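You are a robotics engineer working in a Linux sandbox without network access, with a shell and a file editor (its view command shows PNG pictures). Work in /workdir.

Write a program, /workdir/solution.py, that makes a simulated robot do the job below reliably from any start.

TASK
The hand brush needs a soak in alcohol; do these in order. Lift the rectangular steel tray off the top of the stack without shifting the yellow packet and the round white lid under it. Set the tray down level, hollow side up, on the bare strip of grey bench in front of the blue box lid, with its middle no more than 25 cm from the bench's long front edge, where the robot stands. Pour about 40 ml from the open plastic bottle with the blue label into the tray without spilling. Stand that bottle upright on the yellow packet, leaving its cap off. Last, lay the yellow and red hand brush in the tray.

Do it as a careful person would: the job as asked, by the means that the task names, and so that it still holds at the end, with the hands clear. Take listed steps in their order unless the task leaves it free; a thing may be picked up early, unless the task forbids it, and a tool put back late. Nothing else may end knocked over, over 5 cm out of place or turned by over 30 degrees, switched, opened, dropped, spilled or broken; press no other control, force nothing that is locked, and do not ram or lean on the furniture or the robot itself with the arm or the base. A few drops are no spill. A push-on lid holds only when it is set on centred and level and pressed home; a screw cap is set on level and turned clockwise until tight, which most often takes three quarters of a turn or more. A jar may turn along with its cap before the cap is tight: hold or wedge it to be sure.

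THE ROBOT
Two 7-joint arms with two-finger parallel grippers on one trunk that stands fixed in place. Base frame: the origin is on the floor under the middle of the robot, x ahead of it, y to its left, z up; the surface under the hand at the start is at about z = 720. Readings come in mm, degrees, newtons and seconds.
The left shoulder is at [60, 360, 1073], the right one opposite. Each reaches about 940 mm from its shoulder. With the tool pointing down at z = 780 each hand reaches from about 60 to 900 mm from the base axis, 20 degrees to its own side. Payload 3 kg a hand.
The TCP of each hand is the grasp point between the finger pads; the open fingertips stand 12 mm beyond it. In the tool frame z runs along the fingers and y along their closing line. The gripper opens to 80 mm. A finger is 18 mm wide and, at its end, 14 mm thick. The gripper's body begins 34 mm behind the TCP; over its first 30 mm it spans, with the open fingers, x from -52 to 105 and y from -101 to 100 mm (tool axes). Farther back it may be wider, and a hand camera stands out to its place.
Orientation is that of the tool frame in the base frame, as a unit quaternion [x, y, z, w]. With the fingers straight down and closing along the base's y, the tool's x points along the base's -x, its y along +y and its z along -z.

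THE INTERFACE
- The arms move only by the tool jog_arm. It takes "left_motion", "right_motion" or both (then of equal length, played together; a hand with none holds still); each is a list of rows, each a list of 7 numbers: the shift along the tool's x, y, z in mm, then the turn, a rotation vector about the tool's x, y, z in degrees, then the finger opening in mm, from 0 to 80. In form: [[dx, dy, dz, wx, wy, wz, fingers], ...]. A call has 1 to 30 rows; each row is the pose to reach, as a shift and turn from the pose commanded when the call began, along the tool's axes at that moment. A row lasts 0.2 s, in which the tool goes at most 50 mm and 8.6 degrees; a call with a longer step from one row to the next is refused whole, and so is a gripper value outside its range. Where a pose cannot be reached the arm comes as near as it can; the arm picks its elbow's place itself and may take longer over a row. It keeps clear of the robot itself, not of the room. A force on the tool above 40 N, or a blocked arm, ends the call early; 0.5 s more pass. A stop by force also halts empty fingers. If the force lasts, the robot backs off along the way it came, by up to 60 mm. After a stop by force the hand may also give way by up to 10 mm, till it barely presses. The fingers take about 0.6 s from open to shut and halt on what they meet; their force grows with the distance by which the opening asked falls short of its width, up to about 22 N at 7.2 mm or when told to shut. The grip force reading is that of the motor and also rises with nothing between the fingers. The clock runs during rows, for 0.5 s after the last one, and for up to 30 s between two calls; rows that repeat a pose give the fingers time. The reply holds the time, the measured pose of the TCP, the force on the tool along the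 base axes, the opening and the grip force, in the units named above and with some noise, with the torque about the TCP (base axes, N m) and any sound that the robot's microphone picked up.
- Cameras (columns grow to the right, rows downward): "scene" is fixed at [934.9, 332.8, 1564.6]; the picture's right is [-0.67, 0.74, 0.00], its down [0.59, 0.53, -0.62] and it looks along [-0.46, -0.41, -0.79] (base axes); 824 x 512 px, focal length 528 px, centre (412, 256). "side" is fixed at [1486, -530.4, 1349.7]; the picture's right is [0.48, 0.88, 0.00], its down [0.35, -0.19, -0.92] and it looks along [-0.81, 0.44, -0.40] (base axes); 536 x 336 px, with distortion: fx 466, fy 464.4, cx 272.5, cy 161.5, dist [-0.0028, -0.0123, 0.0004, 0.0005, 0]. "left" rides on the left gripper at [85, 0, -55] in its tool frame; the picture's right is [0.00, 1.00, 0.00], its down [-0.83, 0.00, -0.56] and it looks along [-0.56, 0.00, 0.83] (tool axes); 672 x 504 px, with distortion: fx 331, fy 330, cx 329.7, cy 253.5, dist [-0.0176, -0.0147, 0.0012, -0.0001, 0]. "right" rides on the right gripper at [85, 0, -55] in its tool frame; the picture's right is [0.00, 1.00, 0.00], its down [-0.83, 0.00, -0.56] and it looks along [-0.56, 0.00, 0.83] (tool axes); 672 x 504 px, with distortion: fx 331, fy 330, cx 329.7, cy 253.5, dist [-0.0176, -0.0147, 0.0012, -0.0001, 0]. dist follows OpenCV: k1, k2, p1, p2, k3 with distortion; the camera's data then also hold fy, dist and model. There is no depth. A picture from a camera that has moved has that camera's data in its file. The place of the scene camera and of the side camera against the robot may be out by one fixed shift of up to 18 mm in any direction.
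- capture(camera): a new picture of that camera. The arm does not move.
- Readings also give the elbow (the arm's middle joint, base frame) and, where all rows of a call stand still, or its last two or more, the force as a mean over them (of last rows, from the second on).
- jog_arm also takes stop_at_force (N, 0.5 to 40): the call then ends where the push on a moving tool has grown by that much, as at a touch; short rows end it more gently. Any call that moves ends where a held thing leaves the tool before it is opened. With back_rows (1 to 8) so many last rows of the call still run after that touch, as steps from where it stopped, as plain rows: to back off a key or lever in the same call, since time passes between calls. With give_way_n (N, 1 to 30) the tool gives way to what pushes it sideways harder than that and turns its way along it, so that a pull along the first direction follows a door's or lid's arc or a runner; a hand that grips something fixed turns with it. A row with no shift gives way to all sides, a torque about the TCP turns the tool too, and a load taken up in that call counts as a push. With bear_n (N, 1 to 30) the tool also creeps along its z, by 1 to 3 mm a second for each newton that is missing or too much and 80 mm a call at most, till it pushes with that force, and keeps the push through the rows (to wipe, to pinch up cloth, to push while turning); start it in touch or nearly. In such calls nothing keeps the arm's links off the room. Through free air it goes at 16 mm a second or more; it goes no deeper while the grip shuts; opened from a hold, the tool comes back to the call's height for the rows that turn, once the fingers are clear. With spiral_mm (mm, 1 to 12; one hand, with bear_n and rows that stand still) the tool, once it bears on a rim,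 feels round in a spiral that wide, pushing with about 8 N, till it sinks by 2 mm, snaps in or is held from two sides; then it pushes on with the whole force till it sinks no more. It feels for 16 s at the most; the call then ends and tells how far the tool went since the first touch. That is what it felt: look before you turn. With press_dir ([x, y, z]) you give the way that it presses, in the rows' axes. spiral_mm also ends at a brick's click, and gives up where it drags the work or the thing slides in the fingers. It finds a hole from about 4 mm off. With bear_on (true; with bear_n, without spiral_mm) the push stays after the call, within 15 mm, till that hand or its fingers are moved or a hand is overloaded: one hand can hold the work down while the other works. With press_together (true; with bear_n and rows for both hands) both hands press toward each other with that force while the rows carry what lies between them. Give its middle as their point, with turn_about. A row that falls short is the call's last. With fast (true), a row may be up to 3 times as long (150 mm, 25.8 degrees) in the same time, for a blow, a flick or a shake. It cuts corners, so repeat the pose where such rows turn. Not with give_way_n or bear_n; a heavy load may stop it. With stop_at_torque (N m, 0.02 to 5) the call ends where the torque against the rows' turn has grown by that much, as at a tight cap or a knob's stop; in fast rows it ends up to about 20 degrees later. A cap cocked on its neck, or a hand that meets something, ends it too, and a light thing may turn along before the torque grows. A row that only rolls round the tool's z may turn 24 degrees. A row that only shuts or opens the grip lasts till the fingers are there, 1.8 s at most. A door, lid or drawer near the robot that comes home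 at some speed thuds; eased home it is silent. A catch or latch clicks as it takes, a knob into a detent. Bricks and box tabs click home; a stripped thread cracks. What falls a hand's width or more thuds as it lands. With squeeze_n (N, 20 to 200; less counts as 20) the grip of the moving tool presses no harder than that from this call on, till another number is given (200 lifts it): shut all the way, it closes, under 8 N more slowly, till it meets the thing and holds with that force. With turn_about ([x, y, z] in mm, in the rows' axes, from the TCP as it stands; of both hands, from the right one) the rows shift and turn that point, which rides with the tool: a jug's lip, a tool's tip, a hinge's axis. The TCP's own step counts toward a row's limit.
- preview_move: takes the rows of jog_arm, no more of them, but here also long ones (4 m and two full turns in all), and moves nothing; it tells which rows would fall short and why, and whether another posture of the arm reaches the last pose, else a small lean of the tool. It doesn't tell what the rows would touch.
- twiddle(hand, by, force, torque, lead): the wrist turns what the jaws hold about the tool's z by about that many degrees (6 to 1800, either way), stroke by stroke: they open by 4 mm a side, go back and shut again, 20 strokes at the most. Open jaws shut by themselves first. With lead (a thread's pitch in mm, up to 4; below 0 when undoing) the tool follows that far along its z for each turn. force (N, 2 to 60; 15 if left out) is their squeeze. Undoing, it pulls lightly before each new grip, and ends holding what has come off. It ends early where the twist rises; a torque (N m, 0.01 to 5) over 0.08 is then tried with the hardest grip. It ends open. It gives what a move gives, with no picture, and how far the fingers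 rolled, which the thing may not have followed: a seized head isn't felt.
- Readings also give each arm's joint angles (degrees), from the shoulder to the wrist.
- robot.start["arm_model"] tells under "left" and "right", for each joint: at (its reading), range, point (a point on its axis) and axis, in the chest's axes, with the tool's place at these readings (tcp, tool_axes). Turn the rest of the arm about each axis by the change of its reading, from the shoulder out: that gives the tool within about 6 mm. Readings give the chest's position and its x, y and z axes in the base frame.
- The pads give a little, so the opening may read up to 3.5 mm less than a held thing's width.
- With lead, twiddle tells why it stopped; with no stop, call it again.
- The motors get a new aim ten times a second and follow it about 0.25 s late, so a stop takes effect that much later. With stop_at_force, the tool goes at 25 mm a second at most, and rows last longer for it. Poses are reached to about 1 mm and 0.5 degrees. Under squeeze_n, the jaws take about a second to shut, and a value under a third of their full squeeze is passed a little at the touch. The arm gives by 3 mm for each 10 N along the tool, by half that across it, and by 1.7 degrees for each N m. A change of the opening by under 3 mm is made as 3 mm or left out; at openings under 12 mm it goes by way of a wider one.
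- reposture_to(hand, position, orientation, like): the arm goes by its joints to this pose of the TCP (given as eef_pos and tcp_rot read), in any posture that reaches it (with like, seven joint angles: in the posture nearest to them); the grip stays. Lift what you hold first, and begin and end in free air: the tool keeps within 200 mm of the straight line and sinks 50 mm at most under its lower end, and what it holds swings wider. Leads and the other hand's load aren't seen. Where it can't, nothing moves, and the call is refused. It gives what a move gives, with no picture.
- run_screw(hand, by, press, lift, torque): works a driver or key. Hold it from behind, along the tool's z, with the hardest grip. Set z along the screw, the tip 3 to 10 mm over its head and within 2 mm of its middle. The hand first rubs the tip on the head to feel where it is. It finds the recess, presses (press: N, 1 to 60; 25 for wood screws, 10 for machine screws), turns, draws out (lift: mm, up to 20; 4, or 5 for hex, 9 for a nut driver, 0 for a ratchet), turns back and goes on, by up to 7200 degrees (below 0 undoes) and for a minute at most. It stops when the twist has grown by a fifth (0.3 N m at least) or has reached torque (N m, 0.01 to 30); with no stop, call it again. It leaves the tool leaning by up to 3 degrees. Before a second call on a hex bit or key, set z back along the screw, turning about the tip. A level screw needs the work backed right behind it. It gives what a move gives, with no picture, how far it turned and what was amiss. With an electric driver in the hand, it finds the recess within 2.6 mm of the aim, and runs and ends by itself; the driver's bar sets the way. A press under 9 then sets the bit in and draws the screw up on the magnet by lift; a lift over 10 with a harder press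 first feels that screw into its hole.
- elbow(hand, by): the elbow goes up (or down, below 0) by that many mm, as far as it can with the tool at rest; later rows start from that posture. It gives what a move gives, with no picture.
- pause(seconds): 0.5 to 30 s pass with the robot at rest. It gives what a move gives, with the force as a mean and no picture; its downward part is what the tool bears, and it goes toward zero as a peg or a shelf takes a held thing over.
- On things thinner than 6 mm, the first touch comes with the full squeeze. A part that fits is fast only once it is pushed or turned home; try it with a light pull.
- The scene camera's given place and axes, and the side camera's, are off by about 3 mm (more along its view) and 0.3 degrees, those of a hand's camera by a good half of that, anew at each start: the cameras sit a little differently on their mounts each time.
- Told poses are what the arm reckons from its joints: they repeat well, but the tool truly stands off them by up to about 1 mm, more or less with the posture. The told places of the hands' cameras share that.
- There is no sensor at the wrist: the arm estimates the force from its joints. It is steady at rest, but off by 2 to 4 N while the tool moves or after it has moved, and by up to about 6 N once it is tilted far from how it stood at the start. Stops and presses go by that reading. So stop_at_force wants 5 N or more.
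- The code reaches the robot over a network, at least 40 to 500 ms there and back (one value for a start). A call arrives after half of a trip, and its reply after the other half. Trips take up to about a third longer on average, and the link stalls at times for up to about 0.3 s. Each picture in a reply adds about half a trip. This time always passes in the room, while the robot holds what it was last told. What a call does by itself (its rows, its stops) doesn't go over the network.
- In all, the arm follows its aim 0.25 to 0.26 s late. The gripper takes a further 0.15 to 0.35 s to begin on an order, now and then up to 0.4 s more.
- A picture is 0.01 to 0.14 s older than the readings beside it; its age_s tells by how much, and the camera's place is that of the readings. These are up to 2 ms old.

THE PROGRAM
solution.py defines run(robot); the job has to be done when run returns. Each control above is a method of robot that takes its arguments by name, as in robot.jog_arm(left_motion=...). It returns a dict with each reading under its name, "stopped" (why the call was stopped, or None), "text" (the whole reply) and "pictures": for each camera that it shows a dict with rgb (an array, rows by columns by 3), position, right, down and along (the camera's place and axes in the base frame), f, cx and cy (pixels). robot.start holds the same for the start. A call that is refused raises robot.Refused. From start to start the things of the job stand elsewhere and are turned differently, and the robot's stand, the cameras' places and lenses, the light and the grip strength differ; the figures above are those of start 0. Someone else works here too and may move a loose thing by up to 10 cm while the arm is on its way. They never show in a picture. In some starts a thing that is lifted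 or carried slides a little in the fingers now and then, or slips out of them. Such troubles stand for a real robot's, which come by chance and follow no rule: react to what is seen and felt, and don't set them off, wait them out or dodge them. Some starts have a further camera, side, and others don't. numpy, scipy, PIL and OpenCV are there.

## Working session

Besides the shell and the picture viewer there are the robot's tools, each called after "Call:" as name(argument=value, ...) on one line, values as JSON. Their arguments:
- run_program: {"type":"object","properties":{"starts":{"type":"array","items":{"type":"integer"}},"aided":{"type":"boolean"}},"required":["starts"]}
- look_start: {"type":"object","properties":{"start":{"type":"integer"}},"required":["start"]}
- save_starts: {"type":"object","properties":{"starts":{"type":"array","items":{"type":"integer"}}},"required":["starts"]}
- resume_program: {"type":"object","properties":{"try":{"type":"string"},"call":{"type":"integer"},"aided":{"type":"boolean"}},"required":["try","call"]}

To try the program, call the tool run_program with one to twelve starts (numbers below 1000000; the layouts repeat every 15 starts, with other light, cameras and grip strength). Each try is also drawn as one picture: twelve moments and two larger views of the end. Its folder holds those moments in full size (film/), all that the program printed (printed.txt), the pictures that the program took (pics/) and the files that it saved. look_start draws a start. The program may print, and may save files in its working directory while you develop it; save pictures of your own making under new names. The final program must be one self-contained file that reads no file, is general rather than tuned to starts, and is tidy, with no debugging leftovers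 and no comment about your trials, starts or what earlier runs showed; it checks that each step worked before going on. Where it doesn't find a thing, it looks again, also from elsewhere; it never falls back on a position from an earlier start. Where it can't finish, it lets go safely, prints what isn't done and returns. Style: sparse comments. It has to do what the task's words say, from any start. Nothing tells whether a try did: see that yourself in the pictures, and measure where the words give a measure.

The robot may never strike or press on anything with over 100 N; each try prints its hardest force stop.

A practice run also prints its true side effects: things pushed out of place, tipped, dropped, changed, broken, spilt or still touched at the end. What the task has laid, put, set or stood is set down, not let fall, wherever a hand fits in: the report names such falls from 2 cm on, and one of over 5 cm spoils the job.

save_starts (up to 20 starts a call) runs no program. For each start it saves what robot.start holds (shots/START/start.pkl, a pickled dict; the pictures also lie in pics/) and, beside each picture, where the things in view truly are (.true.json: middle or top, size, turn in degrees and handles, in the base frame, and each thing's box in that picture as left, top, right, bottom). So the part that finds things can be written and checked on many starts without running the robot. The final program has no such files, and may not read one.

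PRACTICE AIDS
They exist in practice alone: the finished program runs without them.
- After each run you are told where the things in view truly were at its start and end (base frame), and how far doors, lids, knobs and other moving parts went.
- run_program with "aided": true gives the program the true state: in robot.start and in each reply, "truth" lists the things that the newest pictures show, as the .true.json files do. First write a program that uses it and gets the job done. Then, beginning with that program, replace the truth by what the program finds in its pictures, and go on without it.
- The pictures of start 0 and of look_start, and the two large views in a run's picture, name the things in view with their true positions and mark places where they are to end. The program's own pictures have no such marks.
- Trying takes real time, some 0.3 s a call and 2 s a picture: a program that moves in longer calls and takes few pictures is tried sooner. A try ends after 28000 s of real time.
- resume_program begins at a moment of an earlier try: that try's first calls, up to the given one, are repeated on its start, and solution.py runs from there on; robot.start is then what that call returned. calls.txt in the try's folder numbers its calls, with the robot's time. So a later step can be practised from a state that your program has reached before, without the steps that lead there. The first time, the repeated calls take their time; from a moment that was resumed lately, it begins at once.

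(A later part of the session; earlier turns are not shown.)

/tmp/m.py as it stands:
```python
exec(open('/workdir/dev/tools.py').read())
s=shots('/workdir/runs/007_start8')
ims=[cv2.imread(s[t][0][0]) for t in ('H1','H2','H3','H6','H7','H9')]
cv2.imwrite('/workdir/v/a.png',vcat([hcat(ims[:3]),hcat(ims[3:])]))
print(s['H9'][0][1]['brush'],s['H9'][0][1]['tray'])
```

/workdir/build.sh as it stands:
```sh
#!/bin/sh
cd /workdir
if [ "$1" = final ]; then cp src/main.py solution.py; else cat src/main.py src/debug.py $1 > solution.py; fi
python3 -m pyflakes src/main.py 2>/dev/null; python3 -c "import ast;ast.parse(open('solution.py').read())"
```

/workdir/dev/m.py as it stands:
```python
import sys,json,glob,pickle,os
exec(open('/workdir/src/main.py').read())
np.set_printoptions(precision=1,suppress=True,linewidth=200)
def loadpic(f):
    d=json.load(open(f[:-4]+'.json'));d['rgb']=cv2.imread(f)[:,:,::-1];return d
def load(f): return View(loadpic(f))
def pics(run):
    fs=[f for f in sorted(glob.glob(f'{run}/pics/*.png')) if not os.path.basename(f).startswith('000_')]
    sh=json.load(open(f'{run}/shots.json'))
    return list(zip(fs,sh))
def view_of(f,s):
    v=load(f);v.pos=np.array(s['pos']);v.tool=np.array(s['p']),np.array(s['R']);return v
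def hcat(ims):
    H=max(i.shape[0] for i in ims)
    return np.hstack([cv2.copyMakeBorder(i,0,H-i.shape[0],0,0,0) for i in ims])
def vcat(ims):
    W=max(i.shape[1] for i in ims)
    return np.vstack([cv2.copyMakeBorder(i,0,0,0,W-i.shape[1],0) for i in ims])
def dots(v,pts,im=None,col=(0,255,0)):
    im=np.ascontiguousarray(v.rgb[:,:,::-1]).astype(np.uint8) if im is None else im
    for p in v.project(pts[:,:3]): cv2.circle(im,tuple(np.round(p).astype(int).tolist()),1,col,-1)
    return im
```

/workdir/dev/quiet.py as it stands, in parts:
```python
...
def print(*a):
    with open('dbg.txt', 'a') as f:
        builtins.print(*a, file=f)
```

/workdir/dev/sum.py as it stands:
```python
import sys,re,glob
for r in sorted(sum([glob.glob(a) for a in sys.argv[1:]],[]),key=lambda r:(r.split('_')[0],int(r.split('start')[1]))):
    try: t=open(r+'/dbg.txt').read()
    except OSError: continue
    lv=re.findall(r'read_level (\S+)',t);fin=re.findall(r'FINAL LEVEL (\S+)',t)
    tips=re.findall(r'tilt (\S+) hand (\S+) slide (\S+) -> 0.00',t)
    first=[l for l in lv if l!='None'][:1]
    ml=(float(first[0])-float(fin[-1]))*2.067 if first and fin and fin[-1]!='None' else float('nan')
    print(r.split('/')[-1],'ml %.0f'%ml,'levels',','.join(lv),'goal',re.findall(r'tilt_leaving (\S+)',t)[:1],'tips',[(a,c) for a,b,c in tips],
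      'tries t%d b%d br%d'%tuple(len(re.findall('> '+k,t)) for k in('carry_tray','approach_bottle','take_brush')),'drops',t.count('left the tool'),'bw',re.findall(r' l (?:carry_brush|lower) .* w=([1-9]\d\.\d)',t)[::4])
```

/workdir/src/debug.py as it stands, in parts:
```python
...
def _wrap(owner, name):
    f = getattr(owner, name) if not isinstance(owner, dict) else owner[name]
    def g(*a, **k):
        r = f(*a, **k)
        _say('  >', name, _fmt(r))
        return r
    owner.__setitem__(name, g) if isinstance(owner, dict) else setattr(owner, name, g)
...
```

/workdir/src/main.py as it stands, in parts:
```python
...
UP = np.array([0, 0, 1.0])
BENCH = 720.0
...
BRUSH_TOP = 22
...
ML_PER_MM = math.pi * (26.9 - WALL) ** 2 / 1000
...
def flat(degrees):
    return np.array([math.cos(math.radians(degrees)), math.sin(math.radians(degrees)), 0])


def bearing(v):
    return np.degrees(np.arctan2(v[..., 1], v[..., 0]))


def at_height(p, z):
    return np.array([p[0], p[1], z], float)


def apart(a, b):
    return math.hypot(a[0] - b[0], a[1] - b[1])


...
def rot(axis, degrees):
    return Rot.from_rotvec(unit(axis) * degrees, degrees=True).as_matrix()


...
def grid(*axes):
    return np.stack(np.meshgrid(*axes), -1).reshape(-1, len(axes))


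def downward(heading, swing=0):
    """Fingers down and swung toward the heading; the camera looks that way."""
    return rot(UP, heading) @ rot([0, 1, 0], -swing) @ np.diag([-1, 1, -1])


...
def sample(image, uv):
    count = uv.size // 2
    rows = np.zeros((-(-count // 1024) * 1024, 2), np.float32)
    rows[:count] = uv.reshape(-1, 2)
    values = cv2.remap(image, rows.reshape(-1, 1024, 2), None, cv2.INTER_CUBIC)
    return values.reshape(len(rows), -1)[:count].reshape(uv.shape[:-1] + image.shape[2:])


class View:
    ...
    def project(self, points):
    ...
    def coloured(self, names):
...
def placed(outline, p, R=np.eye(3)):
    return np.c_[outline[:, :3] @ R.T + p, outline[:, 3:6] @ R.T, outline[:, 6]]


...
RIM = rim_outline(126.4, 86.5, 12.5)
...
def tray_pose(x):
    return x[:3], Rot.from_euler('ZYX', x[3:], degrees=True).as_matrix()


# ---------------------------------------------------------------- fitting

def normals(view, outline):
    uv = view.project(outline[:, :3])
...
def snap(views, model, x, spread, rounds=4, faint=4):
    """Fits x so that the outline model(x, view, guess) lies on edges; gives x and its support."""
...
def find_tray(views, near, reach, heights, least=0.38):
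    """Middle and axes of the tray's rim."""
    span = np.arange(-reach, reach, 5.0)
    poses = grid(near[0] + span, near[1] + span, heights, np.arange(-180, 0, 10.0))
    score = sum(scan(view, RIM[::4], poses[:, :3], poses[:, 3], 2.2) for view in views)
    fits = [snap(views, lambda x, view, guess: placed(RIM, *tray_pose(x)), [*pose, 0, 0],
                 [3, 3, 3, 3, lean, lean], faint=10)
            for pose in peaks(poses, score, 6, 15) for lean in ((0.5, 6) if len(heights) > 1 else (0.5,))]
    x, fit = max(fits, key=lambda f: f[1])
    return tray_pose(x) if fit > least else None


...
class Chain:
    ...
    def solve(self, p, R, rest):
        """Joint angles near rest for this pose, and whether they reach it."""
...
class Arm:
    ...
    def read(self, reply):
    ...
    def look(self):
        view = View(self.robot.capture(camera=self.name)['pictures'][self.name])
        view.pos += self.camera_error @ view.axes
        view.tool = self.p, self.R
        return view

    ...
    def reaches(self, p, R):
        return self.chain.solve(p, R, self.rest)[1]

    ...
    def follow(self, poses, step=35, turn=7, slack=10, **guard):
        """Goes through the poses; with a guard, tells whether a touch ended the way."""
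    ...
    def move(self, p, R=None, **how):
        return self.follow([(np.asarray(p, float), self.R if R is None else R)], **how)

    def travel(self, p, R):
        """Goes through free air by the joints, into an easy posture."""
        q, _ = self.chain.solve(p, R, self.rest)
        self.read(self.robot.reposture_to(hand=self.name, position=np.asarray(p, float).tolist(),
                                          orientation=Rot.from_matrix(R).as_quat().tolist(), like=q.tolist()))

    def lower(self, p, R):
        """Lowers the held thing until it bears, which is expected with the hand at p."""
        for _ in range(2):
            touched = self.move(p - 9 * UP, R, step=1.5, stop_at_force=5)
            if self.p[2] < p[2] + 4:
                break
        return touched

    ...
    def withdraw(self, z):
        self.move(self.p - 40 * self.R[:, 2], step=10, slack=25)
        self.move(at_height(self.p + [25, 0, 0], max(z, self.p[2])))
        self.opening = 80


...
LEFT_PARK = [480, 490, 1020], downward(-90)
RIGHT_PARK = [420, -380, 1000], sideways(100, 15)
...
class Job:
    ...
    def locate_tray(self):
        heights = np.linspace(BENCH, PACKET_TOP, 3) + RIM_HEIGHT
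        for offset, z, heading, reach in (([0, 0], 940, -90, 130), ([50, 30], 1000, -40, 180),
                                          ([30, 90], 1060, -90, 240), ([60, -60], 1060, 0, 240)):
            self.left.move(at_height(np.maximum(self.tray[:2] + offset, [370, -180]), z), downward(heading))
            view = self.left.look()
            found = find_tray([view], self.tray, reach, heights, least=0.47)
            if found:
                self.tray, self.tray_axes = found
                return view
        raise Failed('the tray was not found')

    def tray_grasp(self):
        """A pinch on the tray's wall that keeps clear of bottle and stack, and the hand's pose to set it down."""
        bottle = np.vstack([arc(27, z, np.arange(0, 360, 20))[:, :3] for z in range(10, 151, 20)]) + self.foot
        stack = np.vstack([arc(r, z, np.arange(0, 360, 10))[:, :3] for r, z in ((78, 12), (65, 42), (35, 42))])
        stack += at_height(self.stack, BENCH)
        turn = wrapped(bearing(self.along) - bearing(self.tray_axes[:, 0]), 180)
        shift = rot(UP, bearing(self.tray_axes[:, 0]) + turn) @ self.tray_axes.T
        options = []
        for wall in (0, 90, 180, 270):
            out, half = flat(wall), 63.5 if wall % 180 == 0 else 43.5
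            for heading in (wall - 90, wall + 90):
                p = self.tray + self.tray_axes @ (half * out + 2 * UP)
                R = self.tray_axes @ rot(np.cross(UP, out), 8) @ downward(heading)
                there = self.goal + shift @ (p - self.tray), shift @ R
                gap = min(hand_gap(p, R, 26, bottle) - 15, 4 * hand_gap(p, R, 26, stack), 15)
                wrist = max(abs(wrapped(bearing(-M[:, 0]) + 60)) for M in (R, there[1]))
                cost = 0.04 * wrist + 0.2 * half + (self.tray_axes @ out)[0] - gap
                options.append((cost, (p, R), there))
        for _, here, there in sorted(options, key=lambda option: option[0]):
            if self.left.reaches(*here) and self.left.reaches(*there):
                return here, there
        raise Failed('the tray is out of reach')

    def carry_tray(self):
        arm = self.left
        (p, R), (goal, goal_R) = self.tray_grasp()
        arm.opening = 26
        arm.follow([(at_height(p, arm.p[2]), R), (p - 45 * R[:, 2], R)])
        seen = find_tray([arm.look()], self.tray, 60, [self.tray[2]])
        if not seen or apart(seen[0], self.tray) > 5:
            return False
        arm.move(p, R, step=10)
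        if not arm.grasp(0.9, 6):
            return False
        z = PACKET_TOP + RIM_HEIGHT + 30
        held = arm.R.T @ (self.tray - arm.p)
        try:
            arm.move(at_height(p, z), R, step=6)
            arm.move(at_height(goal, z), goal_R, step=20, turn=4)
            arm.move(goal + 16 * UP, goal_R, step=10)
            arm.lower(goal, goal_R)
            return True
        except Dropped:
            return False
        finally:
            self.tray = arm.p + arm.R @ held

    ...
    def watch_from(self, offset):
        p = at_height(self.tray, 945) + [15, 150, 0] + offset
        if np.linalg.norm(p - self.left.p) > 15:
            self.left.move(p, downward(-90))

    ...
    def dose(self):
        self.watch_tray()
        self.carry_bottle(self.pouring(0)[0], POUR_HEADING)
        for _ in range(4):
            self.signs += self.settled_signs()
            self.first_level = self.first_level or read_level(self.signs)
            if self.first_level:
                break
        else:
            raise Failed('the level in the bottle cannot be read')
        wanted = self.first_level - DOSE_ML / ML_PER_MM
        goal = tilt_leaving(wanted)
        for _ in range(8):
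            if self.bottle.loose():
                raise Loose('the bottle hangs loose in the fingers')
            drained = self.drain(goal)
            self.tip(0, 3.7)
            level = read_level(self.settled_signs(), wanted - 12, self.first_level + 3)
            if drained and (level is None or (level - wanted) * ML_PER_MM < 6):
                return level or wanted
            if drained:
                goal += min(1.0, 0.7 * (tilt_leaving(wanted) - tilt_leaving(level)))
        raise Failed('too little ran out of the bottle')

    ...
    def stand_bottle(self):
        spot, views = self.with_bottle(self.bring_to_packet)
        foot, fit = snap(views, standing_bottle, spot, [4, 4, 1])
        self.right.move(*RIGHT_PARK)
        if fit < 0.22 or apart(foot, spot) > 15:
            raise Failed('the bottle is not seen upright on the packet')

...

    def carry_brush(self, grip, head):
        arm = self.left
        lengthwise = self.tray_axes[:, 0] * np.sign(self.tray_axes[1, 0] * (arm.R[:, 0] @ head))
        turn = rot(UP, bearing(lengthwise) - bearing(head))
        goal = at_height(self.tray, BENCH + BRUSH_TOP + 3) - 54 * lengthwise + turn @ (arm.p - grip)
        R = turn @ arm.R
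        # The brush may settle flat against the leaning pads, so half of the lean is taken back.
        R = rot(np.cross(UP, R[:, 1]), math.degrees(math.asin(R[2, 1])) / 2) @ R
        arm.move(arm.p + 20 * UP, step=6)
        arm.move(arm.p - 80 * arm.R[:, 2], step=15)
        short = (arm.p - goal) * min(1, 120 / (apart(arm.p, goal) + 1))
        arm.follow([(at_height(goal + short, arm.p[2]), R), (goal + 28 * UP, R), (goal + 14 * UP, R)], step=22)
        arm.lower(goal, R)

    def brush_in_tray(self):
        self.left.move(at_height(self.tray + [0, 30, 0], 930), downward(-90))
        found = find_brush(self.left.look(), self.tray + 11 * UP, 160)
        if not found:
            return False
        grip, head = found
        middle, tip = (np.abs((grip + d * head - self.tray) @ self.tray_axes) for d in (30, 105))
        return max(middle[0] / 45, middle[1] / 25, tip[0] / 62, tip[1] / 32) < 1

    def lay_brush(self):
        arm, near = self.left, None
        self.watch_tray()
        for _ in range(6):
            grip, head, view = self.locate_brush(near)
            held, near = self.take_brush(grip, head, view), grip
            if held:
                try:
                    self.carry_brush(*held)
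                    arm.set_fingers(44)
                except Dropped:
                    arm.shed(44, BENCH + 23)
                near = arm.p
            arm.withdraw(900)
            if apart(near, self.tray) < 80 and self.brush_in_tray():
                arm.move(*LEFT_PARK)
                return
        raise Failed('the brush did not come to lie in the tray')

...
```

```bash
cd /workdir && for s in 29 30 32 38; do echo == $s; grep -v -E "pic |snap check|tilt |calibrate|travel|__init__|withdraw|shift_tray|front_edge|find_bottle" runs/017_start$s/dbg.txt | cut -c1-150 | sed 's/stopped in row/ROW/; s/(.* hand): the//' | head -48; done
```

```text
== 29
PLAN {'tray': [137.42468448029115], 'bottle': [np.float64(133.2025199692859)], 'brush': [426.1529782993263]}
  > find_tray ([379.99, 50.18, 778.6], R[-90.3, -0.1, -0.5])
    fits [0.61, 0.61, 0.61, 0.34, 0.32]
16 l locate_tray [380, 49, 940] q=[28, -6, 16, 147, 3, 38, -48] w=80.0 
  > find_tray ([379.68, 50.61, 779.46], R[-90.1, 0.1, 0.7])
  > tray_grasp (([336.16, 50.66, 780.94], R[89.9, -0.1, 171.3]), ([362.49, 265.18, 739.0], R[90.0, 0.0, 172.0]))
    fits [0.7, 0.7, 0.7, 0.7, 0.7]
18 l carry_tray [328, 51, 826] q=[26, 9, 18, 155, -40, 14, -7] w=26.2 
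  > find_tray ([379.34, 50.65, 778.85], R[-90.3, -0.1, 0.6])
    fits [0.57, 0.35, 0.32, 0.27, 0.24]
20 l carry_tray [337, 51, 781] q=[32, 19, 9, 150, -57, 10, 6] w=26.2 
22 l set_fingers [338, 51, 782] q=[32, 19, 8, 150, -58, 10, 7] w=2.3 
24 l carry_tray [336, 50, 808] q=[27, 13, 15, 152, -47, 12, -3] w=2.3 
INJECT tray 144.74150718905366 0.0
27 l carry_tray [351, 188, 808] q=[18, 7, 1, 164, -64, 3, -7] w=0.0 
  > carry_tray False
28 l set_fingers [351, 188, 808] q=[18, 7, 1, 164, -64, 3, -7] w=23.9 
32 l locate_tray [394, 187, 939] q=[32, -17, -5, 159, -2, 38, -61] w=80.0 
  > find_tray ([395.89, 177.59, 743.0], R[-88.7, -6.4, 0.9])
  > tray_grasp (([352.37, 176.79, 744.33], R[91.3, 6.4, 171.1]), ([362.49, 265.18, 739.0], R[90.0, 0.0, 172.0]))
    fits [0.75, 0.75, 0.61, 0.56, 0.38]
36 l carry_tray [344, 181, 789] q=[38, 13, -10, 170, -14, -14, -46] w=25.8 
  > find_tray None
  > carry_tray False
    fits [0.35, 0.33, 0.31, 0.29, 0.25]
37 l set_fingers [344, 181, 789] q=[38, 13, -10, 170, -14, -14, -46] w=25.8 
42 l locate_tray [396, 178, 940] q=[51, -17, -24, 158, -11, 38, -53] w=79.8 
  > find_tray ([395.82, 177.73, 743.43], R[-88.8, -6.0, 1.5])
  > tray_grasp (([352.29, 176.92, 744.28], R[91.2, 6.0, 170.5]), ([362.49, 265.18, 739.0], R[90.0, 0.0, 172.0]))
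    fits [0.76, 0.75, 0.57, 0.52, 0.36]
45 l carry_tray [345, 182, 788] q=[56, 16, -33, 168, -38, -16, -25] w=26.0 
  > find_tray None
  > carry_tray False
    fits [0.35, 0.33, 0.29, 0.27, 0.27]
46 l set_fingers [345, 182, 788] q=[56, 16, -33, 168, -39, -16, -25] w=23.0 
51 l locate_tray [396, 178, 940] q=[70, -21, -44, 157, -23, 40, -45] w=80.0 
  > find_tray ([395.77, 177.9, 743.53], R[-88.7, -6.2, 0.9])
  > tray_grasp (([352.25, 177.04, 744.82], R[91.3, 6.2, 171.1]), ([362.49, 265.18, 739.0], R[90.0, 0.0, 172.0]))
    fits [0.76, 0.76, 0.76, 0.5, 0.4]
55 l carry_tray [346, 182, 788] q=[41, 13, -14, 170, -18, -14, -43] w=26.0 
  > find_tray None
  > carry_tray False
    fits [0.35, 0.32, 0.29, 0.27, 0.25]
56 l set_fingers [346, 182, 789] q=[41, 13, -14, 170, -17, -14, -43] w=23.0 
60 l locate_tray [396, 178, 939] q=[51, -17, -25, 158, -11, 38, -53] w=79.6 
  > find_tray ([395.78, 177.59, 743.41], R[-88.7, -6.1, 1.7])
  > tray_grasp (([352.25, 176.68, 744.08], R[91.3, 6.1, 170.3]), ([362.49, 265.18, 739.0], R[90.0, 0.0, 172.0]))
    fits [0.74, 0.74, 0.74, 0.73, 0.61]
== 30
PLAN {'tray': [69.55702851293033], 'bottle': [np.float64(53.5199631667481)], 'brush': [418.77678482398983]}
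  > find_tray ([380.32, 0.02, 777.76], R[-90.2, -1.1, 0.4])
    fits [0.78, 0.73, 0.71, 0.43, 0.31]
16 l locate_tray [381, 0, 940] q=[29, 0, 20, 140, 0, 40, -41] w=80.0 
  > find_tray ([380.29, 0.58, 778.82], R[-90.1, -0.2, 0.5])
  > tray_grasp (([423.77, 0.54, 781.16], R[89.9, 0.2, -172.5]), ([447.82, 215.02, 739.0], R[90.0, 0.0, -172.0]))
    fits [0.78, 0.76, 0.76, 0.74, 0.46]
19 l carry_tray [429, 0, 825] q=[29, 22, 14, 130, 1, 34, -49] w=25.9 
  > find_tray ([381.07, 1.17, 780.34], R[-90.3, 0.4, -0.1])
    fits [0.63, 0.36, 0.31, 0.29, 0.19]
22 l carry_tray [424, 0, 782] q=[30, 28, 13, 130, -1, 29, -48] w=25.9 
24 l set_fingers [423, 0, 783] q=[30, 28, 13, 130, -1, 29, -48] w=2.6 
25 l carry_tray [423, 1, 808] q=[30, 24, 13, 131, -1, 30, -47] w=2.2 
INJECT tray 85.18359890107429 0.0
28 l carry_tray [433, 78, 809] q=[23, 19, 13, 140, 1, 28, -56] w=0.0 
  > carry_tray False
29 l set_fingers [433, 78, 809] q=[23, 19, 13, 140, 1, 28, -56] w=24.0 
33 l locate_tray [390, 79, 940] q=[24, -7, 17, 149, 4, 38, -52] w=80.0 
  > find_tray ([383.85, 88.48, 759.52], R[-90.2, -22.5, -0.0])
  > tray_grasp (([340.35, 89.38, 761.37], R[89.8, 22.5, 172.0]), ([360.82, 215.02, 739.0], R[90.0, 0.0, 172.0]))
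    fits [0.82, 0.49, 0.45, 0.45, 0.45]
36 l carry_tray [335, 107, 803] q=[64, 12, -14, 152, 123, 12, -159] w=26.2 
  > find_tray None
  > carry_tray False
    fits [0.36, 0.35, 0.31, 0.25, 0.24]
38 l set_fingers [335, 107, 803] q=[64, 12, -14, 152, 122, 12, -159] w=23.0 
42 l locate_tray [383, 89, 940] q=[28, -9, 13, 151, 3, 38, -52] w=79.7 
  > find_tray ([383.79, 88.29, 759.95], R[-90.1, -23.0, -0.7])
  > tray_grasp (([340.32, 89.35, 762.27], R[89.9, 23.0, 172.7]), ([360.82, 215.02, 739.0], R[90.0, 0.0, 172.0]))
    fits [0.78, 0.53, 0.5, 0.43, 0.39]
45 l carry_tray [336, 106, 803] q=[65, 12, -16, 152, 121, 14, -158] w=25.6 
  > find_tray None
  > carry_tray False
    fits [0.36, 0.34, 0.32, 0.24, 0.22]
47 l set_fingers [336, 106, 804] q=[65, 12, -16, 153, 120, 14, -157] w=25.6 
51 l locate_tray [383, 88, 941] q=[30, -9, 11, 151, 3, 38, -52] w=80.0 
  > find_tray ([384.17, 88.24, 759.72], R[-90.1, -22.7, -0.3])
  > tray_grasp (([340.68, 89.19, 761.76], R[89.9, 22.7, 172.3]), ([360.82, 215.02, 739.0], R[90.0, 0.0, 172.0]))
    fits [0.79, 0.76, 0.47, 0.46, 0.44]
54 l carry_tray [335, 106, 802] q=[64, 12, -14, 152, 122, 13, -159] w=25.9 
  > find_tray None
  > carry_tray False
    fits [0.35, 0.32, 0.31, 0.3, 0.2]
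56 l set_fingers [335, 106, 802] q=[64, 12, -14, 152, 121, 13, -158] w=23.0 
60 l locate_tray [385, 88, 940] q=[28, -9, 13, 150, 3, 39, -52] w=79.7 
  > find_tray ([384.12, 88.25, 759.65], R[-90.2, -23.1, -0.8])
  > tray_grasp (([340.65, 89.43, 762.02], R[89.8, 23.1, 172.8]), ([360.82, 215.02, 739.0], R[90.0, 0.0, 172.0]))
    fits [0.81, 0.81, 0.47, 0.45, 0.4]
== 32
PLAN {'tray': [150.39766825466364], 'bottle': [np.float64(21.138648196862565)], 'brush': [214.7525879828372]}
  > find_tray ([432.42, 48.44, 775.7], R[-89.9, 0.3, 0.2])
    fits [0.43, 0.27, 0.27, 0.27, 0.25]
15 l locate_tray [432, 48, 940] q=[26, 1, 14, 139, 0, 40, -50] w=80.0 
  > find_tray ([428.32, 50.3, 778.69], R[-89.9, -0.2, 0.7])
  > tray_grasp (([384.8, 50.21, 780.19], R[90.1, 0.2, 171.3]), ([412.92, 263.44, 739.0], R[90.0, 0.0, 172.0]))
    fits [0.73, 0.73, 0.73, 0.7, 0.38]
17 l carry_tray [378, 51, 824] q=[29, 13, 12, 150, -35, 14, -16] w=25.6 
  > find_tray ([428.48, 50.86, 778.5], R[-90.2, -0.3, 0.4])
    fits [0.59, 0.34, 0.34, 0.33, 0.24]
19 l carry_tray [385, 50, 780] q=[34, 21, 4, 146, -46, 9, -7] w=25.6 
21 l set_fingers [386, 50, 782] q=[35, 21, 3, 146, -46, 9, -7] w=2.6 
23 l carry_tray [385, 51, 808] q=[30, 16, 9, 148, -39, 12, -13] w=2.2 
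INJECT tray 163.50298575751614 0.0
26 l carry_tray [405, 205, 808] q=[14, 10, 2, 160, -44, 3, -30] w=0.0 
  > carry_tray False
28 l set_fingers [405, 205, 808] q=[14, 10, 2, 160, -44, 3, -30] w=24.0 
32 l locate_tray [448, 205, 940] q=[12, -10, 10, 152, 2, 38, -70] w=79.7 
  > find_tray ([445.64, 195.23, 735.48], R[-89.5, -0.7, 0.7])
  > tray_grasp (([402.12, 194.87, 736.94], R[90.5, 0.7, 171.3]), ([412.92, 263.44, 739.0], R[90.0, 0.0, 172.0]))
    fits [0.74, 0.73, 0.73, 0.73, 0.72]
35 l carry_tray [396, 195, 782] q=[25, 17, -10, 155, -69, -2, -5] w=25.9 
  > find_tray ([446.1, 195.37, 735.61], R[-89.9, -0.3, 1.0])
    fits [0.63, 0.4, 0.34, 0.27, 0.26]
37 l carry_tray [402, 195, 736] q=[29, 29, -14, 141, -108, -5, 36] w=25.9 
39 l set_fingers [403, 195, 738] q=[28, 29, -13, 141, -109, -4, 37] w=2.6 
42 l carry_tray [401, 195, 808] q=[71, 32, -56, 140, -117, -26, 53] w=2.6 
43 l carry_tray [413, 263, 809] q=[58, 28, -54, 143, -116, -24, 39] w=2.6 
45 l carry_tray [413, 264, 754] q=[23, 26, -20, 146, -100, -8, 17] w=2.6 
49 l lower [415, 264, 741] q=[11, 28, -8, 143, -112, -3, 26] w=2.6 ROW 15  force on the tool changed by as much as was aske
  > carry_tray True
50 l set_fingers [414, 264, 740] q=[12, 28, -10, 143, -110, -4, 24] w=24.6 
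55 l locate_tray [434, 263, 903] q=[54, 15, -44, 130, -163, -33, 88] w=79.4 
== 38
PLAN {'tray': [120.25280945249479], 'bottle': [np.float64(34.80047633198795)], 'brush': [559.1619739156097]}
  > find_tray ([428.97, 50.73, 780.15], R[-90.3, -1.2, -0.4])
    fits [0.61, 0.61, 0.61, 0.35, 0.31]
16 l locate_tray [429, 51, 940] q=[26, 0, 14, 140, 0, 40, -50] w=80.0 
  > find_tray ([429.33, 50.17, 780.03], R[-89.9, 0.1, 0.4])
  > tray_grasp (([385.82, 50.08, 781.71], R[90.1, -0.1, 171.6]), ([411.47, 265.73, 739.0], R[90.0, 0.0, 172.0]))
    fits [0.69, 0.68, 0.43, 0.41, 0.4]
19 l carry_tray [379, 50, 827] q=[29, 12, 12, 150, -34, 15, -18] w=26.2 
  > find_tray ([429.95, 50.42, 779.75], R[-90.0, 0.1, 0.1])
    fits [0.59, 0.36, 0.33, 0.26, 0.24]
21 l carry_tray [386, 50, 781] q=[34, 21, 4, 145, -44, 10, -9] w=26.2 
22 l set_fingers [386, 50, 782] q=[35, 21, 4, 146, -44, 10, -8] w=2.6 
24 l carry_tray [385, 51, 808] q=[30, 16, 10, 148, -38, 13, -15] w=2.6 
INJECT tray 125.1290327343519 0.0
27 l carry_tray [399, 168, 809] q=[20, 10, 3, 158, -43, 6, -25] w=0.0 
  > carry_tray False
29 l set_fingers [399, 168, 809] q=[20, 10, 3, 158, -43, 6, -25] w=24.0 
33 l locate_tray [442, 168, 940] q=[18, -8, 9, 150, 2, 38, -65] w=80.0 
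  > find_tray ([445.69, 169.66, 744.03], R[-91.0, -7.1, 1.2])
  > tray_grasp (([402.17, 170.55, 745.12], R[89.0, 7.1, 170.8]), ([411.47, 265.73, 739.0], R[90.0, 0.0, 172.0]))
    fits [0.74, 0.74, 0.74, 0.74, 0.69]
36 l carry_tray [395, 177, 789] q=[14, 16, 19, 162, 26, -10, -84] w=26.2 
  > find_tray ([444.68, 174.58, 752.09], R[-90.3, -1.4, 0.9])
  > carry_tray False
    fits [0.4, 0.3, 0.27, 0.25, 0.2]
37 l set_fingers [395, 177, 789] q=[14, 16, 19, 162, 26, -10, -84] w=23.0 
41 l locate_tray [446, 169, 940] q=[16, -8, 11, 149, 2, 39, -66] w=80.0 
  > find_tray ([445.62, 169.8, 744.11], R[-91.0, -7.3, 0.4])
  > tray_grasp (([402.11, 170.76, 745.79], R[89.0, 7.3, 171.6]), ([411.47, 265.73, 739.0], R[90.0, 0.0, 172.0]))
    fits [0.74, 0.73, 0.61, 0.55, 0.42]
44 l carry_tray [396, 177, 789] q=[12, 16, 24, 160, 40, -8, -96] w=26.2 
  > find_tray None
  > carry_tray False
    fits [0.33, 0.29, 0.26, 0.25, 0.24]
46 l set_fingers [396, 177, 790] q=[12, 16, 24, 160, 40, -8, -96] w=23.4 
50 l locate_tray [446, 169, 940] q=[19, -8, 8, 149, 2, 38, -65] w=80.0 
  > find_tray ([445.59, 169.65, 744.34], R[-91.0, -6.8, 0.7])
  > tray_grasp (([402.08, 170.57, 745.81], R[89.0, 6.8, 171.3]), ([411.47, 265.73, 739.0], R[90.0, 0.0, 172.0]))
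    fits [0.74, 0.73, 0.73, 0.73, 0.61]
53 l carry_tray [395, 175, 791] q=[15, 15, 18, 162, 20, -9, -80] w=26.2 
  > find_tray None
  > carry_tray False
    fits [0.36, 0.3, 0.29, 0.27, 0.22]
54 l set_fingers [395, 176, 790] q=[14, 16, 18, 162, 20, -9, -80] w=23.4 
59 l locate_tray [446, 170, 940] q=[2, -8, 25, 149, 5, 39, -68] w=79.4 
  > find_tray ([445.58, 169.41, 744.5], R[-90.9, -6.9, 1.2])
  > tray_grasp (([402.06, 170.26, 745.56], R[89.1, 6.9, 170.8]), ([411.47, 265.73, 739.0], R[90.0, 0.0, 172.0]))
    fits [0.75, 0.75, 0.75, 0.61, 0.6]
```

```bash
cd /workdir && python3 dev/sum.py 'runs/017*'; for s in 23 24 27 40; do echo == $s; grep -v -E "pic |fits|snap |tilt |calibrate|travel|__init__|withdraw|shift_tray|front_edge|approach_bottle \[|find_tray|watch_tray|r tip|pause|settled|tray_grasp" runs/017_start$s/dbg.txt | cut -c1-150 | sed 's/q=\[[^]]*\]//; s/stopped in row/ROW/; s/(.* hand): the.*//' | grep -A9 -E "INJECT b" | cut -c1-100; done
```

```text
017_start23 ml 46 levels 76.50,57.00,53.25,54.25 goal ['83.62'] tips [('83.21', '0.91'), ('83.89', '0.54')] tries t2 b2 br2 drops 0 bw ['29.0', '21.9']
017_start24 ml 39 levels 64.25,64.00,44.50,45.25 goal ['86.34'] tips [('86.49', '0.08')] tries t2 b2 br1 drops 0 bw ['28.8']
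017_start27 ml 37 levels 64.00,64.00,45.00,46.00 goal ['86.34'] tips [('86.28', '0.22')] tries t3 b2 br1 drops 0 bw ['29.6']
017_start29 ml nan levels  goal [] tips [] tries t6 b0 br0 drops 0 bw []
017_start30 ml nan levels  goal [] tips [] tries t6 b0 br0 drops 0 bw []
017_start32 ml nan levels  goal [] tips [] tries t2 b0 br0 drops 0 bw []
017_start38 ml nan levels  goal [] tips [] tries t6 b0 br0 drops 0 bw []
017_start40 ml 36 levels 65.00,47.25,47.50 goal ['86.12'] tips [('86.01', '0.15')] tries t2 b2 br2 drops 0 bw ['29.5', '22.7']
== 23
INJECT bottle 231.08967908272274 13.1
96 r carry_bottle [494, -103, 866]  w=13.1 
99 r shed [494, -103, 866]  w=5.1 ROW 2 
102 r set_fingers [494, -103, 866]  w=80.0 
103 r with_bottle [494, -103, 996]  w=80.0 
  > find_bottle [502.27, -128.39, 718.73]
124 r set_fingers [503, -134, 808]  w=53.3 
  > approach_bottle True
126 r take_bottle [502, -134, 823]  w=53.3 
128 r take_bottle [502, -134, 866]  w=53.3 
--
INJECT brush 187.82135391231358 0.0
262 l carry_brush [743, 162, 839]  w=0.0 
266 l set_fingers [743, 162, 839]  w=44.5 
  > find_brush ([775.87, 195.22, 742.0], [0.17, -0.99, -0.0])
274 l take_brush [754, 174, 858]  w=80.0 
  > find_brush ([778.36, 191.85, 742.0], [0.14, -0.99, -0.0])
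277 l take_brush [773, 164, 784]  w=41.9 
  > find_brush ([778.66, 189.8, 742.0], [0.14, -0.99, -0.0])
280 l take_brush [782, 159, 750]  w=41.9 ROW 8 
282 l set_fingers [781, 160, 750]  w=22.2 
== 24
INJECT bottle 24.96746919089791 47.9
90 r take_bottle [388, -309, 862]  w=47.9 
92 r carry_bottle [387, -308, 899]  w=47.9 
95 r set_bottle_down [386, -309, 851]  w=47.9 
98 r lower [387, -309, 843]  w=47.9 ROW 7 
99 r set_fingers [387, -309, 843]  w=79.9 
101 r set_bottle_down [396, -368, 848]  w=79.9 
103 r set_bottle_down [404, -417, 868]  w=79.9 
105 r set_bottle_down [410, -456, 874]  w=79.9 
  > read_level 64.25
--
INJECT brush 539.9050027035152 0.0
228 l carry_brush [454, 287, 762]  w=0.0 
231 l set_fingers [453, 286, 761]  w=43.9 
236 l brush_in_tray [455, 293, 930]  w=79.9 
  > find_brush ([487.51, 313.84, 745.6], [-0.34, -0.94, -0.0])
  > brush_in_tray True
239 l lay_brush [481, 489, 1021]  w=79.9 
== 27
INJECT bottle 14.999999999999996 52.8
85 r take_bottle [347, -282, 823]  w=52.8 
86 r take_bottle [347, -282, 864]  w=52.8 
88 r carry_bottle [348, -282, 879]  w=52.8 
91 r set_bottle_down [349, -283, 832]  w=52.8 
94 r lower [349, -283, 823]  w=52.8 ROW 10 
95 r set_fingers [348, -282, 823]  w=79.6 
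97 r set_bottle_down [355, -342, 828]  w=79.6 
99 r set_bottle_down [363, -392, 848]  w=79.6 
100 r set_bottle_down [368, -431, 853]  w=79.6 
--
INJECT brush 530.6219539826395 0.0
206 l carry_brush [404, 187, 771]  w=0.0 
210 l set_fingers [404, 187, 771]  w=44.0 
214 l brush_in_tray [404, 193, 930]  w=80.0 
  > find_brush ([407.51, 216.62, 746.51], [-0.17, -0.99, -0.0])
  > brush_in_tray True
218 l lay_brush [480, 490, 1020]  w=80.0 
== 40
INJECT bottle 35.510169986705066 31.0
86 r take_bottle [470, -378, 858]  w=31.0 
89 r shed [471, -378, 860]  w=28.1 ROW 2 
92 r set_fingers [471, -378, 860]  w=79.9 
93 r with_bottle [470, -377, 988]  w=79.9 
  > find_bottle [478.05, -383.48, 717.89]
114 r set_fingers [478, -385, 808]  w=52.2 
  > approach_bottle True
116 r take_bottle [478, -385, 822]  w=52.2 
118 r take_bottle [479, -385, 865]  w=52.2 
--
INJECT brush 203.93776257933672 0.0
211 l carry_brush [687, 115, 838]  w=0.0 
215 l set_fingers [687, 115, 838]  w=43.9 
  > find_brush ([572.24, 137.13, 742.0], [-0.14, -0.99, -0.0])
224 l take_brush [568, 106, 857]  w=79.9 
  > find_brush ([571.32, 132.38, 742.0], [-0.14, -0.99, -0.0])
226 l take_brush [567, 104, 792]  w=41.8 
  > find_brush ([572.37, 136.52, 751.87], [-0.13, -0.99, -0.0])
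229 l take_brush [568, 105, 747]  w=41.8 
231 l set_fingers [568, 105, 747]  w=23.0 
```

```bash
cd /workdir && cat > dev/brushpics.py <<'E'
exec(open('/workdir/dev/m.py').read())
rows=[]
for r in sys.argv[1:]:
    P=[(f,s) for f,s in pics(r) if s['who'][0] in('take_brush','brush_in_tray','_lower2','locate_brush')][-5:]
    ims=[]
    for f,s in P:
        im=cv2.imread(f);v=load(f);m=v.coloured(['red','yellow'])
        n,lab,st,c=cv2.connectedComponentsWithStats(cv2.dilate(m.astype(np.uint8),np.ones((9,9),np.uint8)))
        red=v.coloured(['red']);k=max(range(1,n),key=lambda k:red[lab==k].sum())
        x,y,w,h,_=st[k];R=int(max(w,h)*0.62);cx,cy=x+w//2,y+h//2
        im=cv2.copyMakeBorder(im,R,R,R,R,0)[cy:cy+2*R,cx:cx+2*R]
        ims.append(cv2.resize(im,(300,300),interpolation=cv2.INTER_CUBIC))
    rows.append(hcat(ims))
cv2.imwrite('/workdir/v/a.png',vcat(rows))
E
python3 dev/brushpics.py runs/015_start33 runs/017_start23 runs/017_start40 runs/016_start37; python3 -c "
import json,glob
for f in glob.glob('shots/0/pics/*scene.true.json')+glob.glob('shots/0/*scene*true.json'):
    for t in json.load(open(f)): print({k:v for k,v in t.items() if k not in('box',)})
" | cut -c1-200
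```

```text
Traceback (most recent call last):
  File "<string>", line 4, in <module>
    for t in json.load(open(f)): print({k:v for k,v in t.items() if k not in('box',)})
                                                       ^^^^^^^
AttributeError: 'str' object has no attribute 'items'
```

View /workdir/v/a.png

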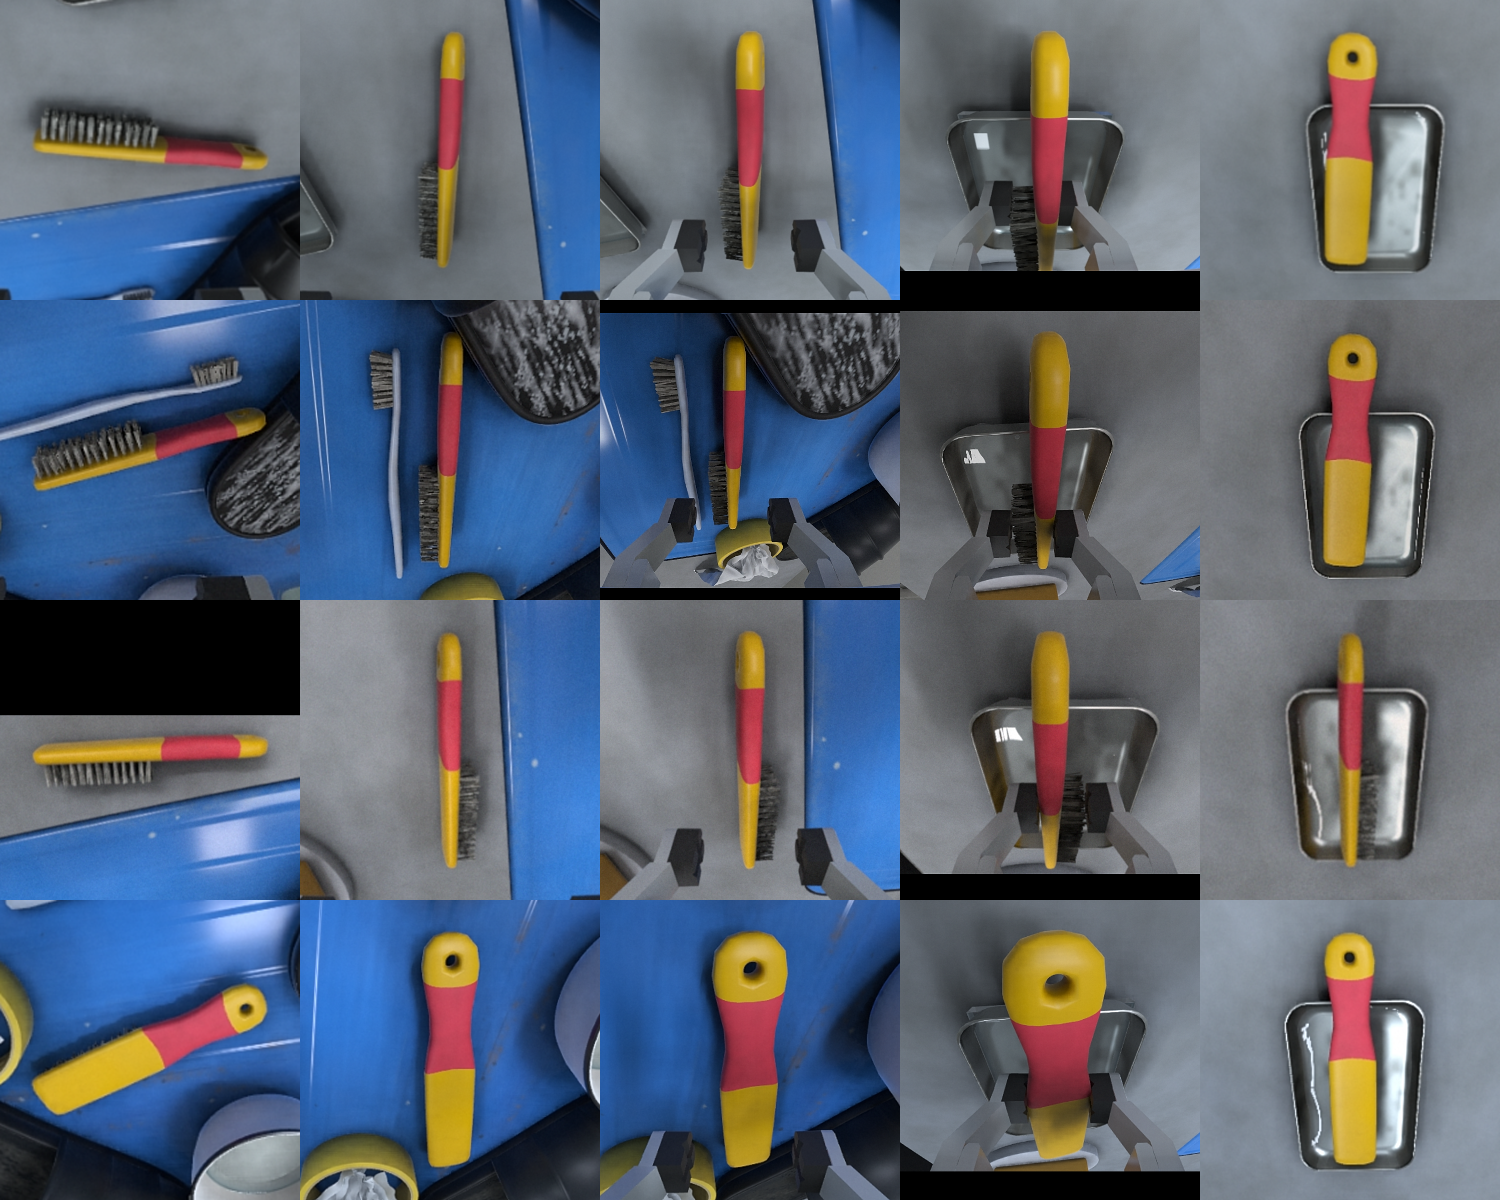

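```bash
cd /workdir && cat > dev/ik2.py <<'E'
exec(open('/workdir/dev/m.py').read())
st=pickle.load(open('shots/0/start.pkl','rb'))
c=Chain(st,'left');rest=np.array([15,10,10,140,0,40,0.])
print(c.low,c.high)
for tray in ([403,165],[403,215],[403,265],[453,265]):
  for lean in (-26,-20,-14,0,24):
    R=rot([0,1,0],lean)@downward(-90,7)
    q,ok=c.solve(np.array([tray[0],tray[1]+22,747.]),R,rest)
    print(tray,lean,ok,q.round())
for t in ([380,0,781],[380,-50,781],[403,215,739],[403,265,739],[403,265,809],[453,265,739],[430,50,781]):
  for wall in (0,180):
    out=flat(wall);R=rot(np.cross(UP,out),8)@downward(-90)
    q,ok=c.solve(np.array(t)+43.5*out,R,rest);print(t,wall,ok,q.round())
E
python3 dev/ik2.py; grep -c . runs/017_start40/calls.txt; grep -n -E "^(21[0-9]|22[0-9]) l" runs/017_start40/dbg.txt | cut -c1-80; awk '$2>214 && $2<226' runs/017_start40/calls.txt; awk '$2>158 && $2<168' runs/015_start33/calls.txt;  awk '$2>264 && $2<274' runs/017_start23/calls.txt
```

```text
[-164.  -99. -164.    6. -164.  -33. -209.] [164.  99. 164. 174. 164. 179. 119.]
[403, 165] -26 False [ 48.  36. -16. 163.   0. -33. -54.]
[403, 165] -20 False [ 41.  32. -12. 162.  -4. -33. -56.]
[403, 165] -14 True [ 35.  28. -11. 161. -13. -25. -52.]
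[403, 165] 0 True [  0.  25.  15. 154. -34.  -1. -42.]
[403, 165] 24 True [-13.  29.  31. 143.  -2.  32. -70.]
[403, 215] -26 False [ 36.  36. -15. 166.  -5. -33. -61.]
[403, 215] -20 False [ 31.  32. -12. 165.  -9. -33. -61.]
[403, 215] -14 True [ 26.  28. -11. 163. -17. -27. -57.]
[403, 215] 0 True [ -8.  24.  15. 157. -38.  -2. -47.]
[403, 215] 24 True [-17.  27.  28. 145.  -2.  33. -76.]
[403, 265] -26 False [ 22.  36. -12. 168. -10. -33. -70.]
[403, 265] -20 False [ 19.  32. -11. 166. -15. -33. -68.]
[403, 265] -14 True [ 17.  28. -12. 165. -23. -29. -62.]
[403, 265] 0 True [-18.  24.  15. 158. -40.  -1. -53.]
[403, 265] 24 True [-19.  25.  24. 147.  -2.  33. -82.]
[453, 265] -26 False [ 19.  35. -12. 160. -13. -33. -68.]
[453, 265] -20 True [ 17.  32. -12. 159. -20. -33. -64.]
[453, 265] -14 True [ 12.  29. -11. 156. -31. -22. -57.]
[453, 265] 0 True [-22.  27.  21. 151. -32.   5. -61.]
[453, 265] 24 True [-17.  29.  22. 138.  -3.  39. -81.]
[380, 0, 781] 0 True [ 18.  30.  24. 129. -14.  30. -39.]
[380, 0, 781] 180 True [ 42.  21.   6. 144. -42.  12.  -1.]
[380, -50, 781] 0 True [ 23.  34.  23. 122. -14.  33. -35.]
[380, -50, 781] 180 True [ 44.  25.   9. 137. -38.  16.  -2.]
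[403, 215, 739] 0 True [ -4.  28.  18. 145. -22.  18. -56.]
[403, 215, 739] 180 True [ 44.  26. -17. 165. -12. -17. -50.]
[403, 265, 739] 0 True [ -9.  26.  17. 147. -23.  17. -61.]
[403, 265, 739] 180 True [ 35.  26. -18. 168. -15. -21. -57.]
[403, 265, 809] 0 True [ -4.  12.  16. 151.  -4.  26. -75.]
[403, 265, 809] 180 True [  8.   6.  -6. 166. -72.  -0. -16.]
[453, 265, 739] 0 True [ -9.  30.  17. 138. -20.  22. -64.]
[453, 265, 739] 180 True [ 30.  27. -19. 160. -26. -15. -51.]
[430, 50, 781] 0 True [ 12.  30.  22. 128. -13.  31. -46.]
[430, 50, 781] 180 True [ 35.  21.   3. 146. -41.   9. -11.]
159
235:211 l carry_brush [687, 115, 838] q=[6, 37, 16, 108, -19, 25, -47] w=0.0 
236:213 l pause [687, 115, 838] q=[6, 37, 16, 108, -19, 25, -47] w=0.0 
237:215 l set_fingers [687, 115, 838] q=[6, 37, 16, 108, -19, 25, -47] w=43.9 
238:217 l withdraw [679, 118, 876] q=[4, 31, 18, 111, -17, 28, -48] w=43.9 
239:218 l withdraw [704, 119, 900] q=[3, 32, 19, 105, -16, 33, -50] w=43.9 
240:220 l travel [651, 100, 925] q=[19, 26, 6, 104, -3, 50, 16] w=43.9 
243:224 l take_brush [568, 106, 857] q=[6, 24, 20, 123, -14, 35, -62] w=79.9 
246:226 l take_brush [567, 104, 792] q=[9, 32, 17, 122, -18, 28, -58] w=41.8 
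249:229 l take_brush [568, 105, 747] q=[11, 38, 14, 120, -21, 24, -56] w=41.8 
137 214.8 s jog_arm
138 216.6 s jog_arm
139 217.5 s jog_arm
140 220.1 s reposture_to
141 220.3 s capture
142 223.9 s jog_arm
143 224.2 s capture
144 225.8 s jog_arm
117 159.8 s jog_arm
118 161.1 s jog_arm
119 162.1 s jog_arm
120 164.8 s reposture_to
121 164.8 s capture
165 265.5 s jog_arm
166 267.1 s jog_arm
167 268.1 s jog_arm
168 270.8 s reposture_to
169 271.2 s capture
```

```bash
cd /workdir && cat > dev/ed.py <<'E'
s=open('/workdir/src/main.py').read()
def rep(a,b,n=1):
    global s
    assert s.count(a)==n,(s.count(a),a)
    s=s.replace(a,b)
def between(a,b,new):
    global s
    assert s.count(a)==1,(s.count(a),a)
    i=s.index(a);j=s.index(b,i)
    s=s[:i]+new+s[j:]
def save(): open('/workdir/src/main.py','w').write(s)
E
python3 - <<'E'
exec(open('/workdir/dev/ed.py').read())
rep('''    return x[:3], Rot.from_euler('ZYX', x[3:], degrees=True).as_matrix()
''','''    return x[:3], Rot.from_euler('ZYX', x[3:], degrees=True).as_matrix()


def posed_rim(x, view, guess):
    return placed(RIM, *tray_pose(x))
''')
rep('''    fits = [snap(views, lambda x, view, guess: placed(RIM, *tray_pose(x)), [*pose, 0, 0],
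                 [3, 3, 3, 3, lean, lean], faint=10)
''','''    fits = [snap(views, posed_rim, [*pose, 0, 0], [3, 3, 3, 3, lean, lean], faint=10)
''')
rep('''        seen = find_tray([arm.look()], self.tray, 60, [self.tray[2]])
        if not seen or apart(seen[0], self.tray) > 5:
''','''        angles = Rot.from_matrix(self.tray_axes).as_euler('ZYX', degrees=True)
        seen, fit = snap([arm.look()], posed_rim, [*self.tray, *angles], [2, 2, 2, 1, 1, 1], faint=10)
        if fit < 0.35 or apart(seen, self.tray) > 5:
''')
rep("0.2 * half + (self.tray_axes @ out)[0] - gap","0.2 * half - (self.tray_axes @ out)[0] - gap")
rep('''    def lower(self, p, R):''','''    def go(self, p, R):
        """Goes straight through free air, or by the joints where that falls short."""
        try:
            self.move(p, R)
        except Failed:
            self.travel(p, R)

    def lower(self, p, R):''')
rep("        self.move(at_height(self.p + [25, 0, 0], max(z, self.p[2])))","        self.move(at_height(self.p + [25, 0, 0], max(z, self.p[2])), slack=40)")
rep("self.left.move(at_height(np.maximum(","self.left.go(at_height(np.maximum(")
rep("            self.left.move(p, downward(-90))","            self.left.go(p, downward(-90))")
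rep("self.right.move(*RIGHT_PARK)","self.right.go(*RIGHT_PARK)")
rep("arm.move(*LEFT_PARK)","arm.go(*LEFT_PARK)")
rep("self.left.move(at_height(self.tray + [0, 30, 0], 930)","self.left.go(at_height(self.tray + [0, 30, 0], 930)")
rep('''        arm.follow([(at_height(p, arm.p[2]), R), (p - 45 * R[:, 2], R)])
''','''        arm.go(at_height(p, arm.p[2]), R)
        arm.move(p - 45 * R[:, 2], R)
''')
rep('''            if drained and (level is None or (level - wanted) * ML_PER_MM < 6):
                return level or wanted
''','''            if (level - wanted) * ML_PER_MM < (6 if drained else 1) if level else drained:
                return level or wanted
''')
between('    def carry_brush(self','    def brush_in_tray','''    def bristle_side(self):
        """For a brush that is held by its faces: along which sign of the tool's y the bristles point."""
        spots = grid(np.arange(-20, 20.0), np.arange(-11, 12.0), [0])
        view = self.left.look()
        back = sample(view.coloured(['red', 'yellow']), view.project(self.left.p + spots @ self.left.R.T))
        return -np.sign(back @ spots[:, 1])

    def carry_brush(self, grip, head):
        arm = self.left
        lengthwise = self.tray_axes[:, 0] * np.sign(self.tray_axes[1, 0] * (arm.R[:, 0] @ head))
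        turn = rot(UP, bearing(lengthwise) - bearing(head))
        goal = at_height(self.tray, BENCH + BRUSH_TOP + 3) - 54 * lengthwise + turn @ (arm.p - grip)
        R = turn @ arm.R
        axis, lean = np.cross(UP, R[:, 1]), math.degrees(math.asin(R[2, 1]))
        # The brush may settle flat against the leaning pads, so half of the lean is taken back.
        rolls = [lean / 2]
        if arm.width < 26:
            # It lay on its side; set down leaning, it sinks onto its bristles.
            side = self.bristle_side()
            goal = at_height(goal - 8 * side * R[:, 1], BENCH + 32)
            rolls = [lean + side * roll for roll in (24, 19, 14) if arm.reaches(goal, rot(axis, lean + side * roll) @ R)] + rolls
        R = rot(axis, rolls[0]) @ R
        arm.move(arm.p + 20 * UP, step=6)
        arm.move(arm.p - 80 * arm.R[:, 2], step=15)
        short = (arm.p - goal) * min(1, 120 / (apart(arm.p, goal) + 1))
        arm.follow([(at_height(goal + short, arm.p[2]), R), (goal + 28 * UP, R), (goal + 14 * UP, R)], step=22)
        arm.lower(goal, R)

''')
save()
E
cat > src/inject_brush.py <<'E'

def run(robot):
    job = Job(robot)
    job.left.opening = 80
    for job.tray in (np.array([403, 215, 737.0]), np.array([453, 265, 737.0])):
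        pass
    job.tray = np.array([428, 240, 737.0])
    job.lay_brush()
    print('done')
_wrap(Job, 'bristle_side')
E
./build.sh src/inject_brush.py
```

```text
(no output)
```

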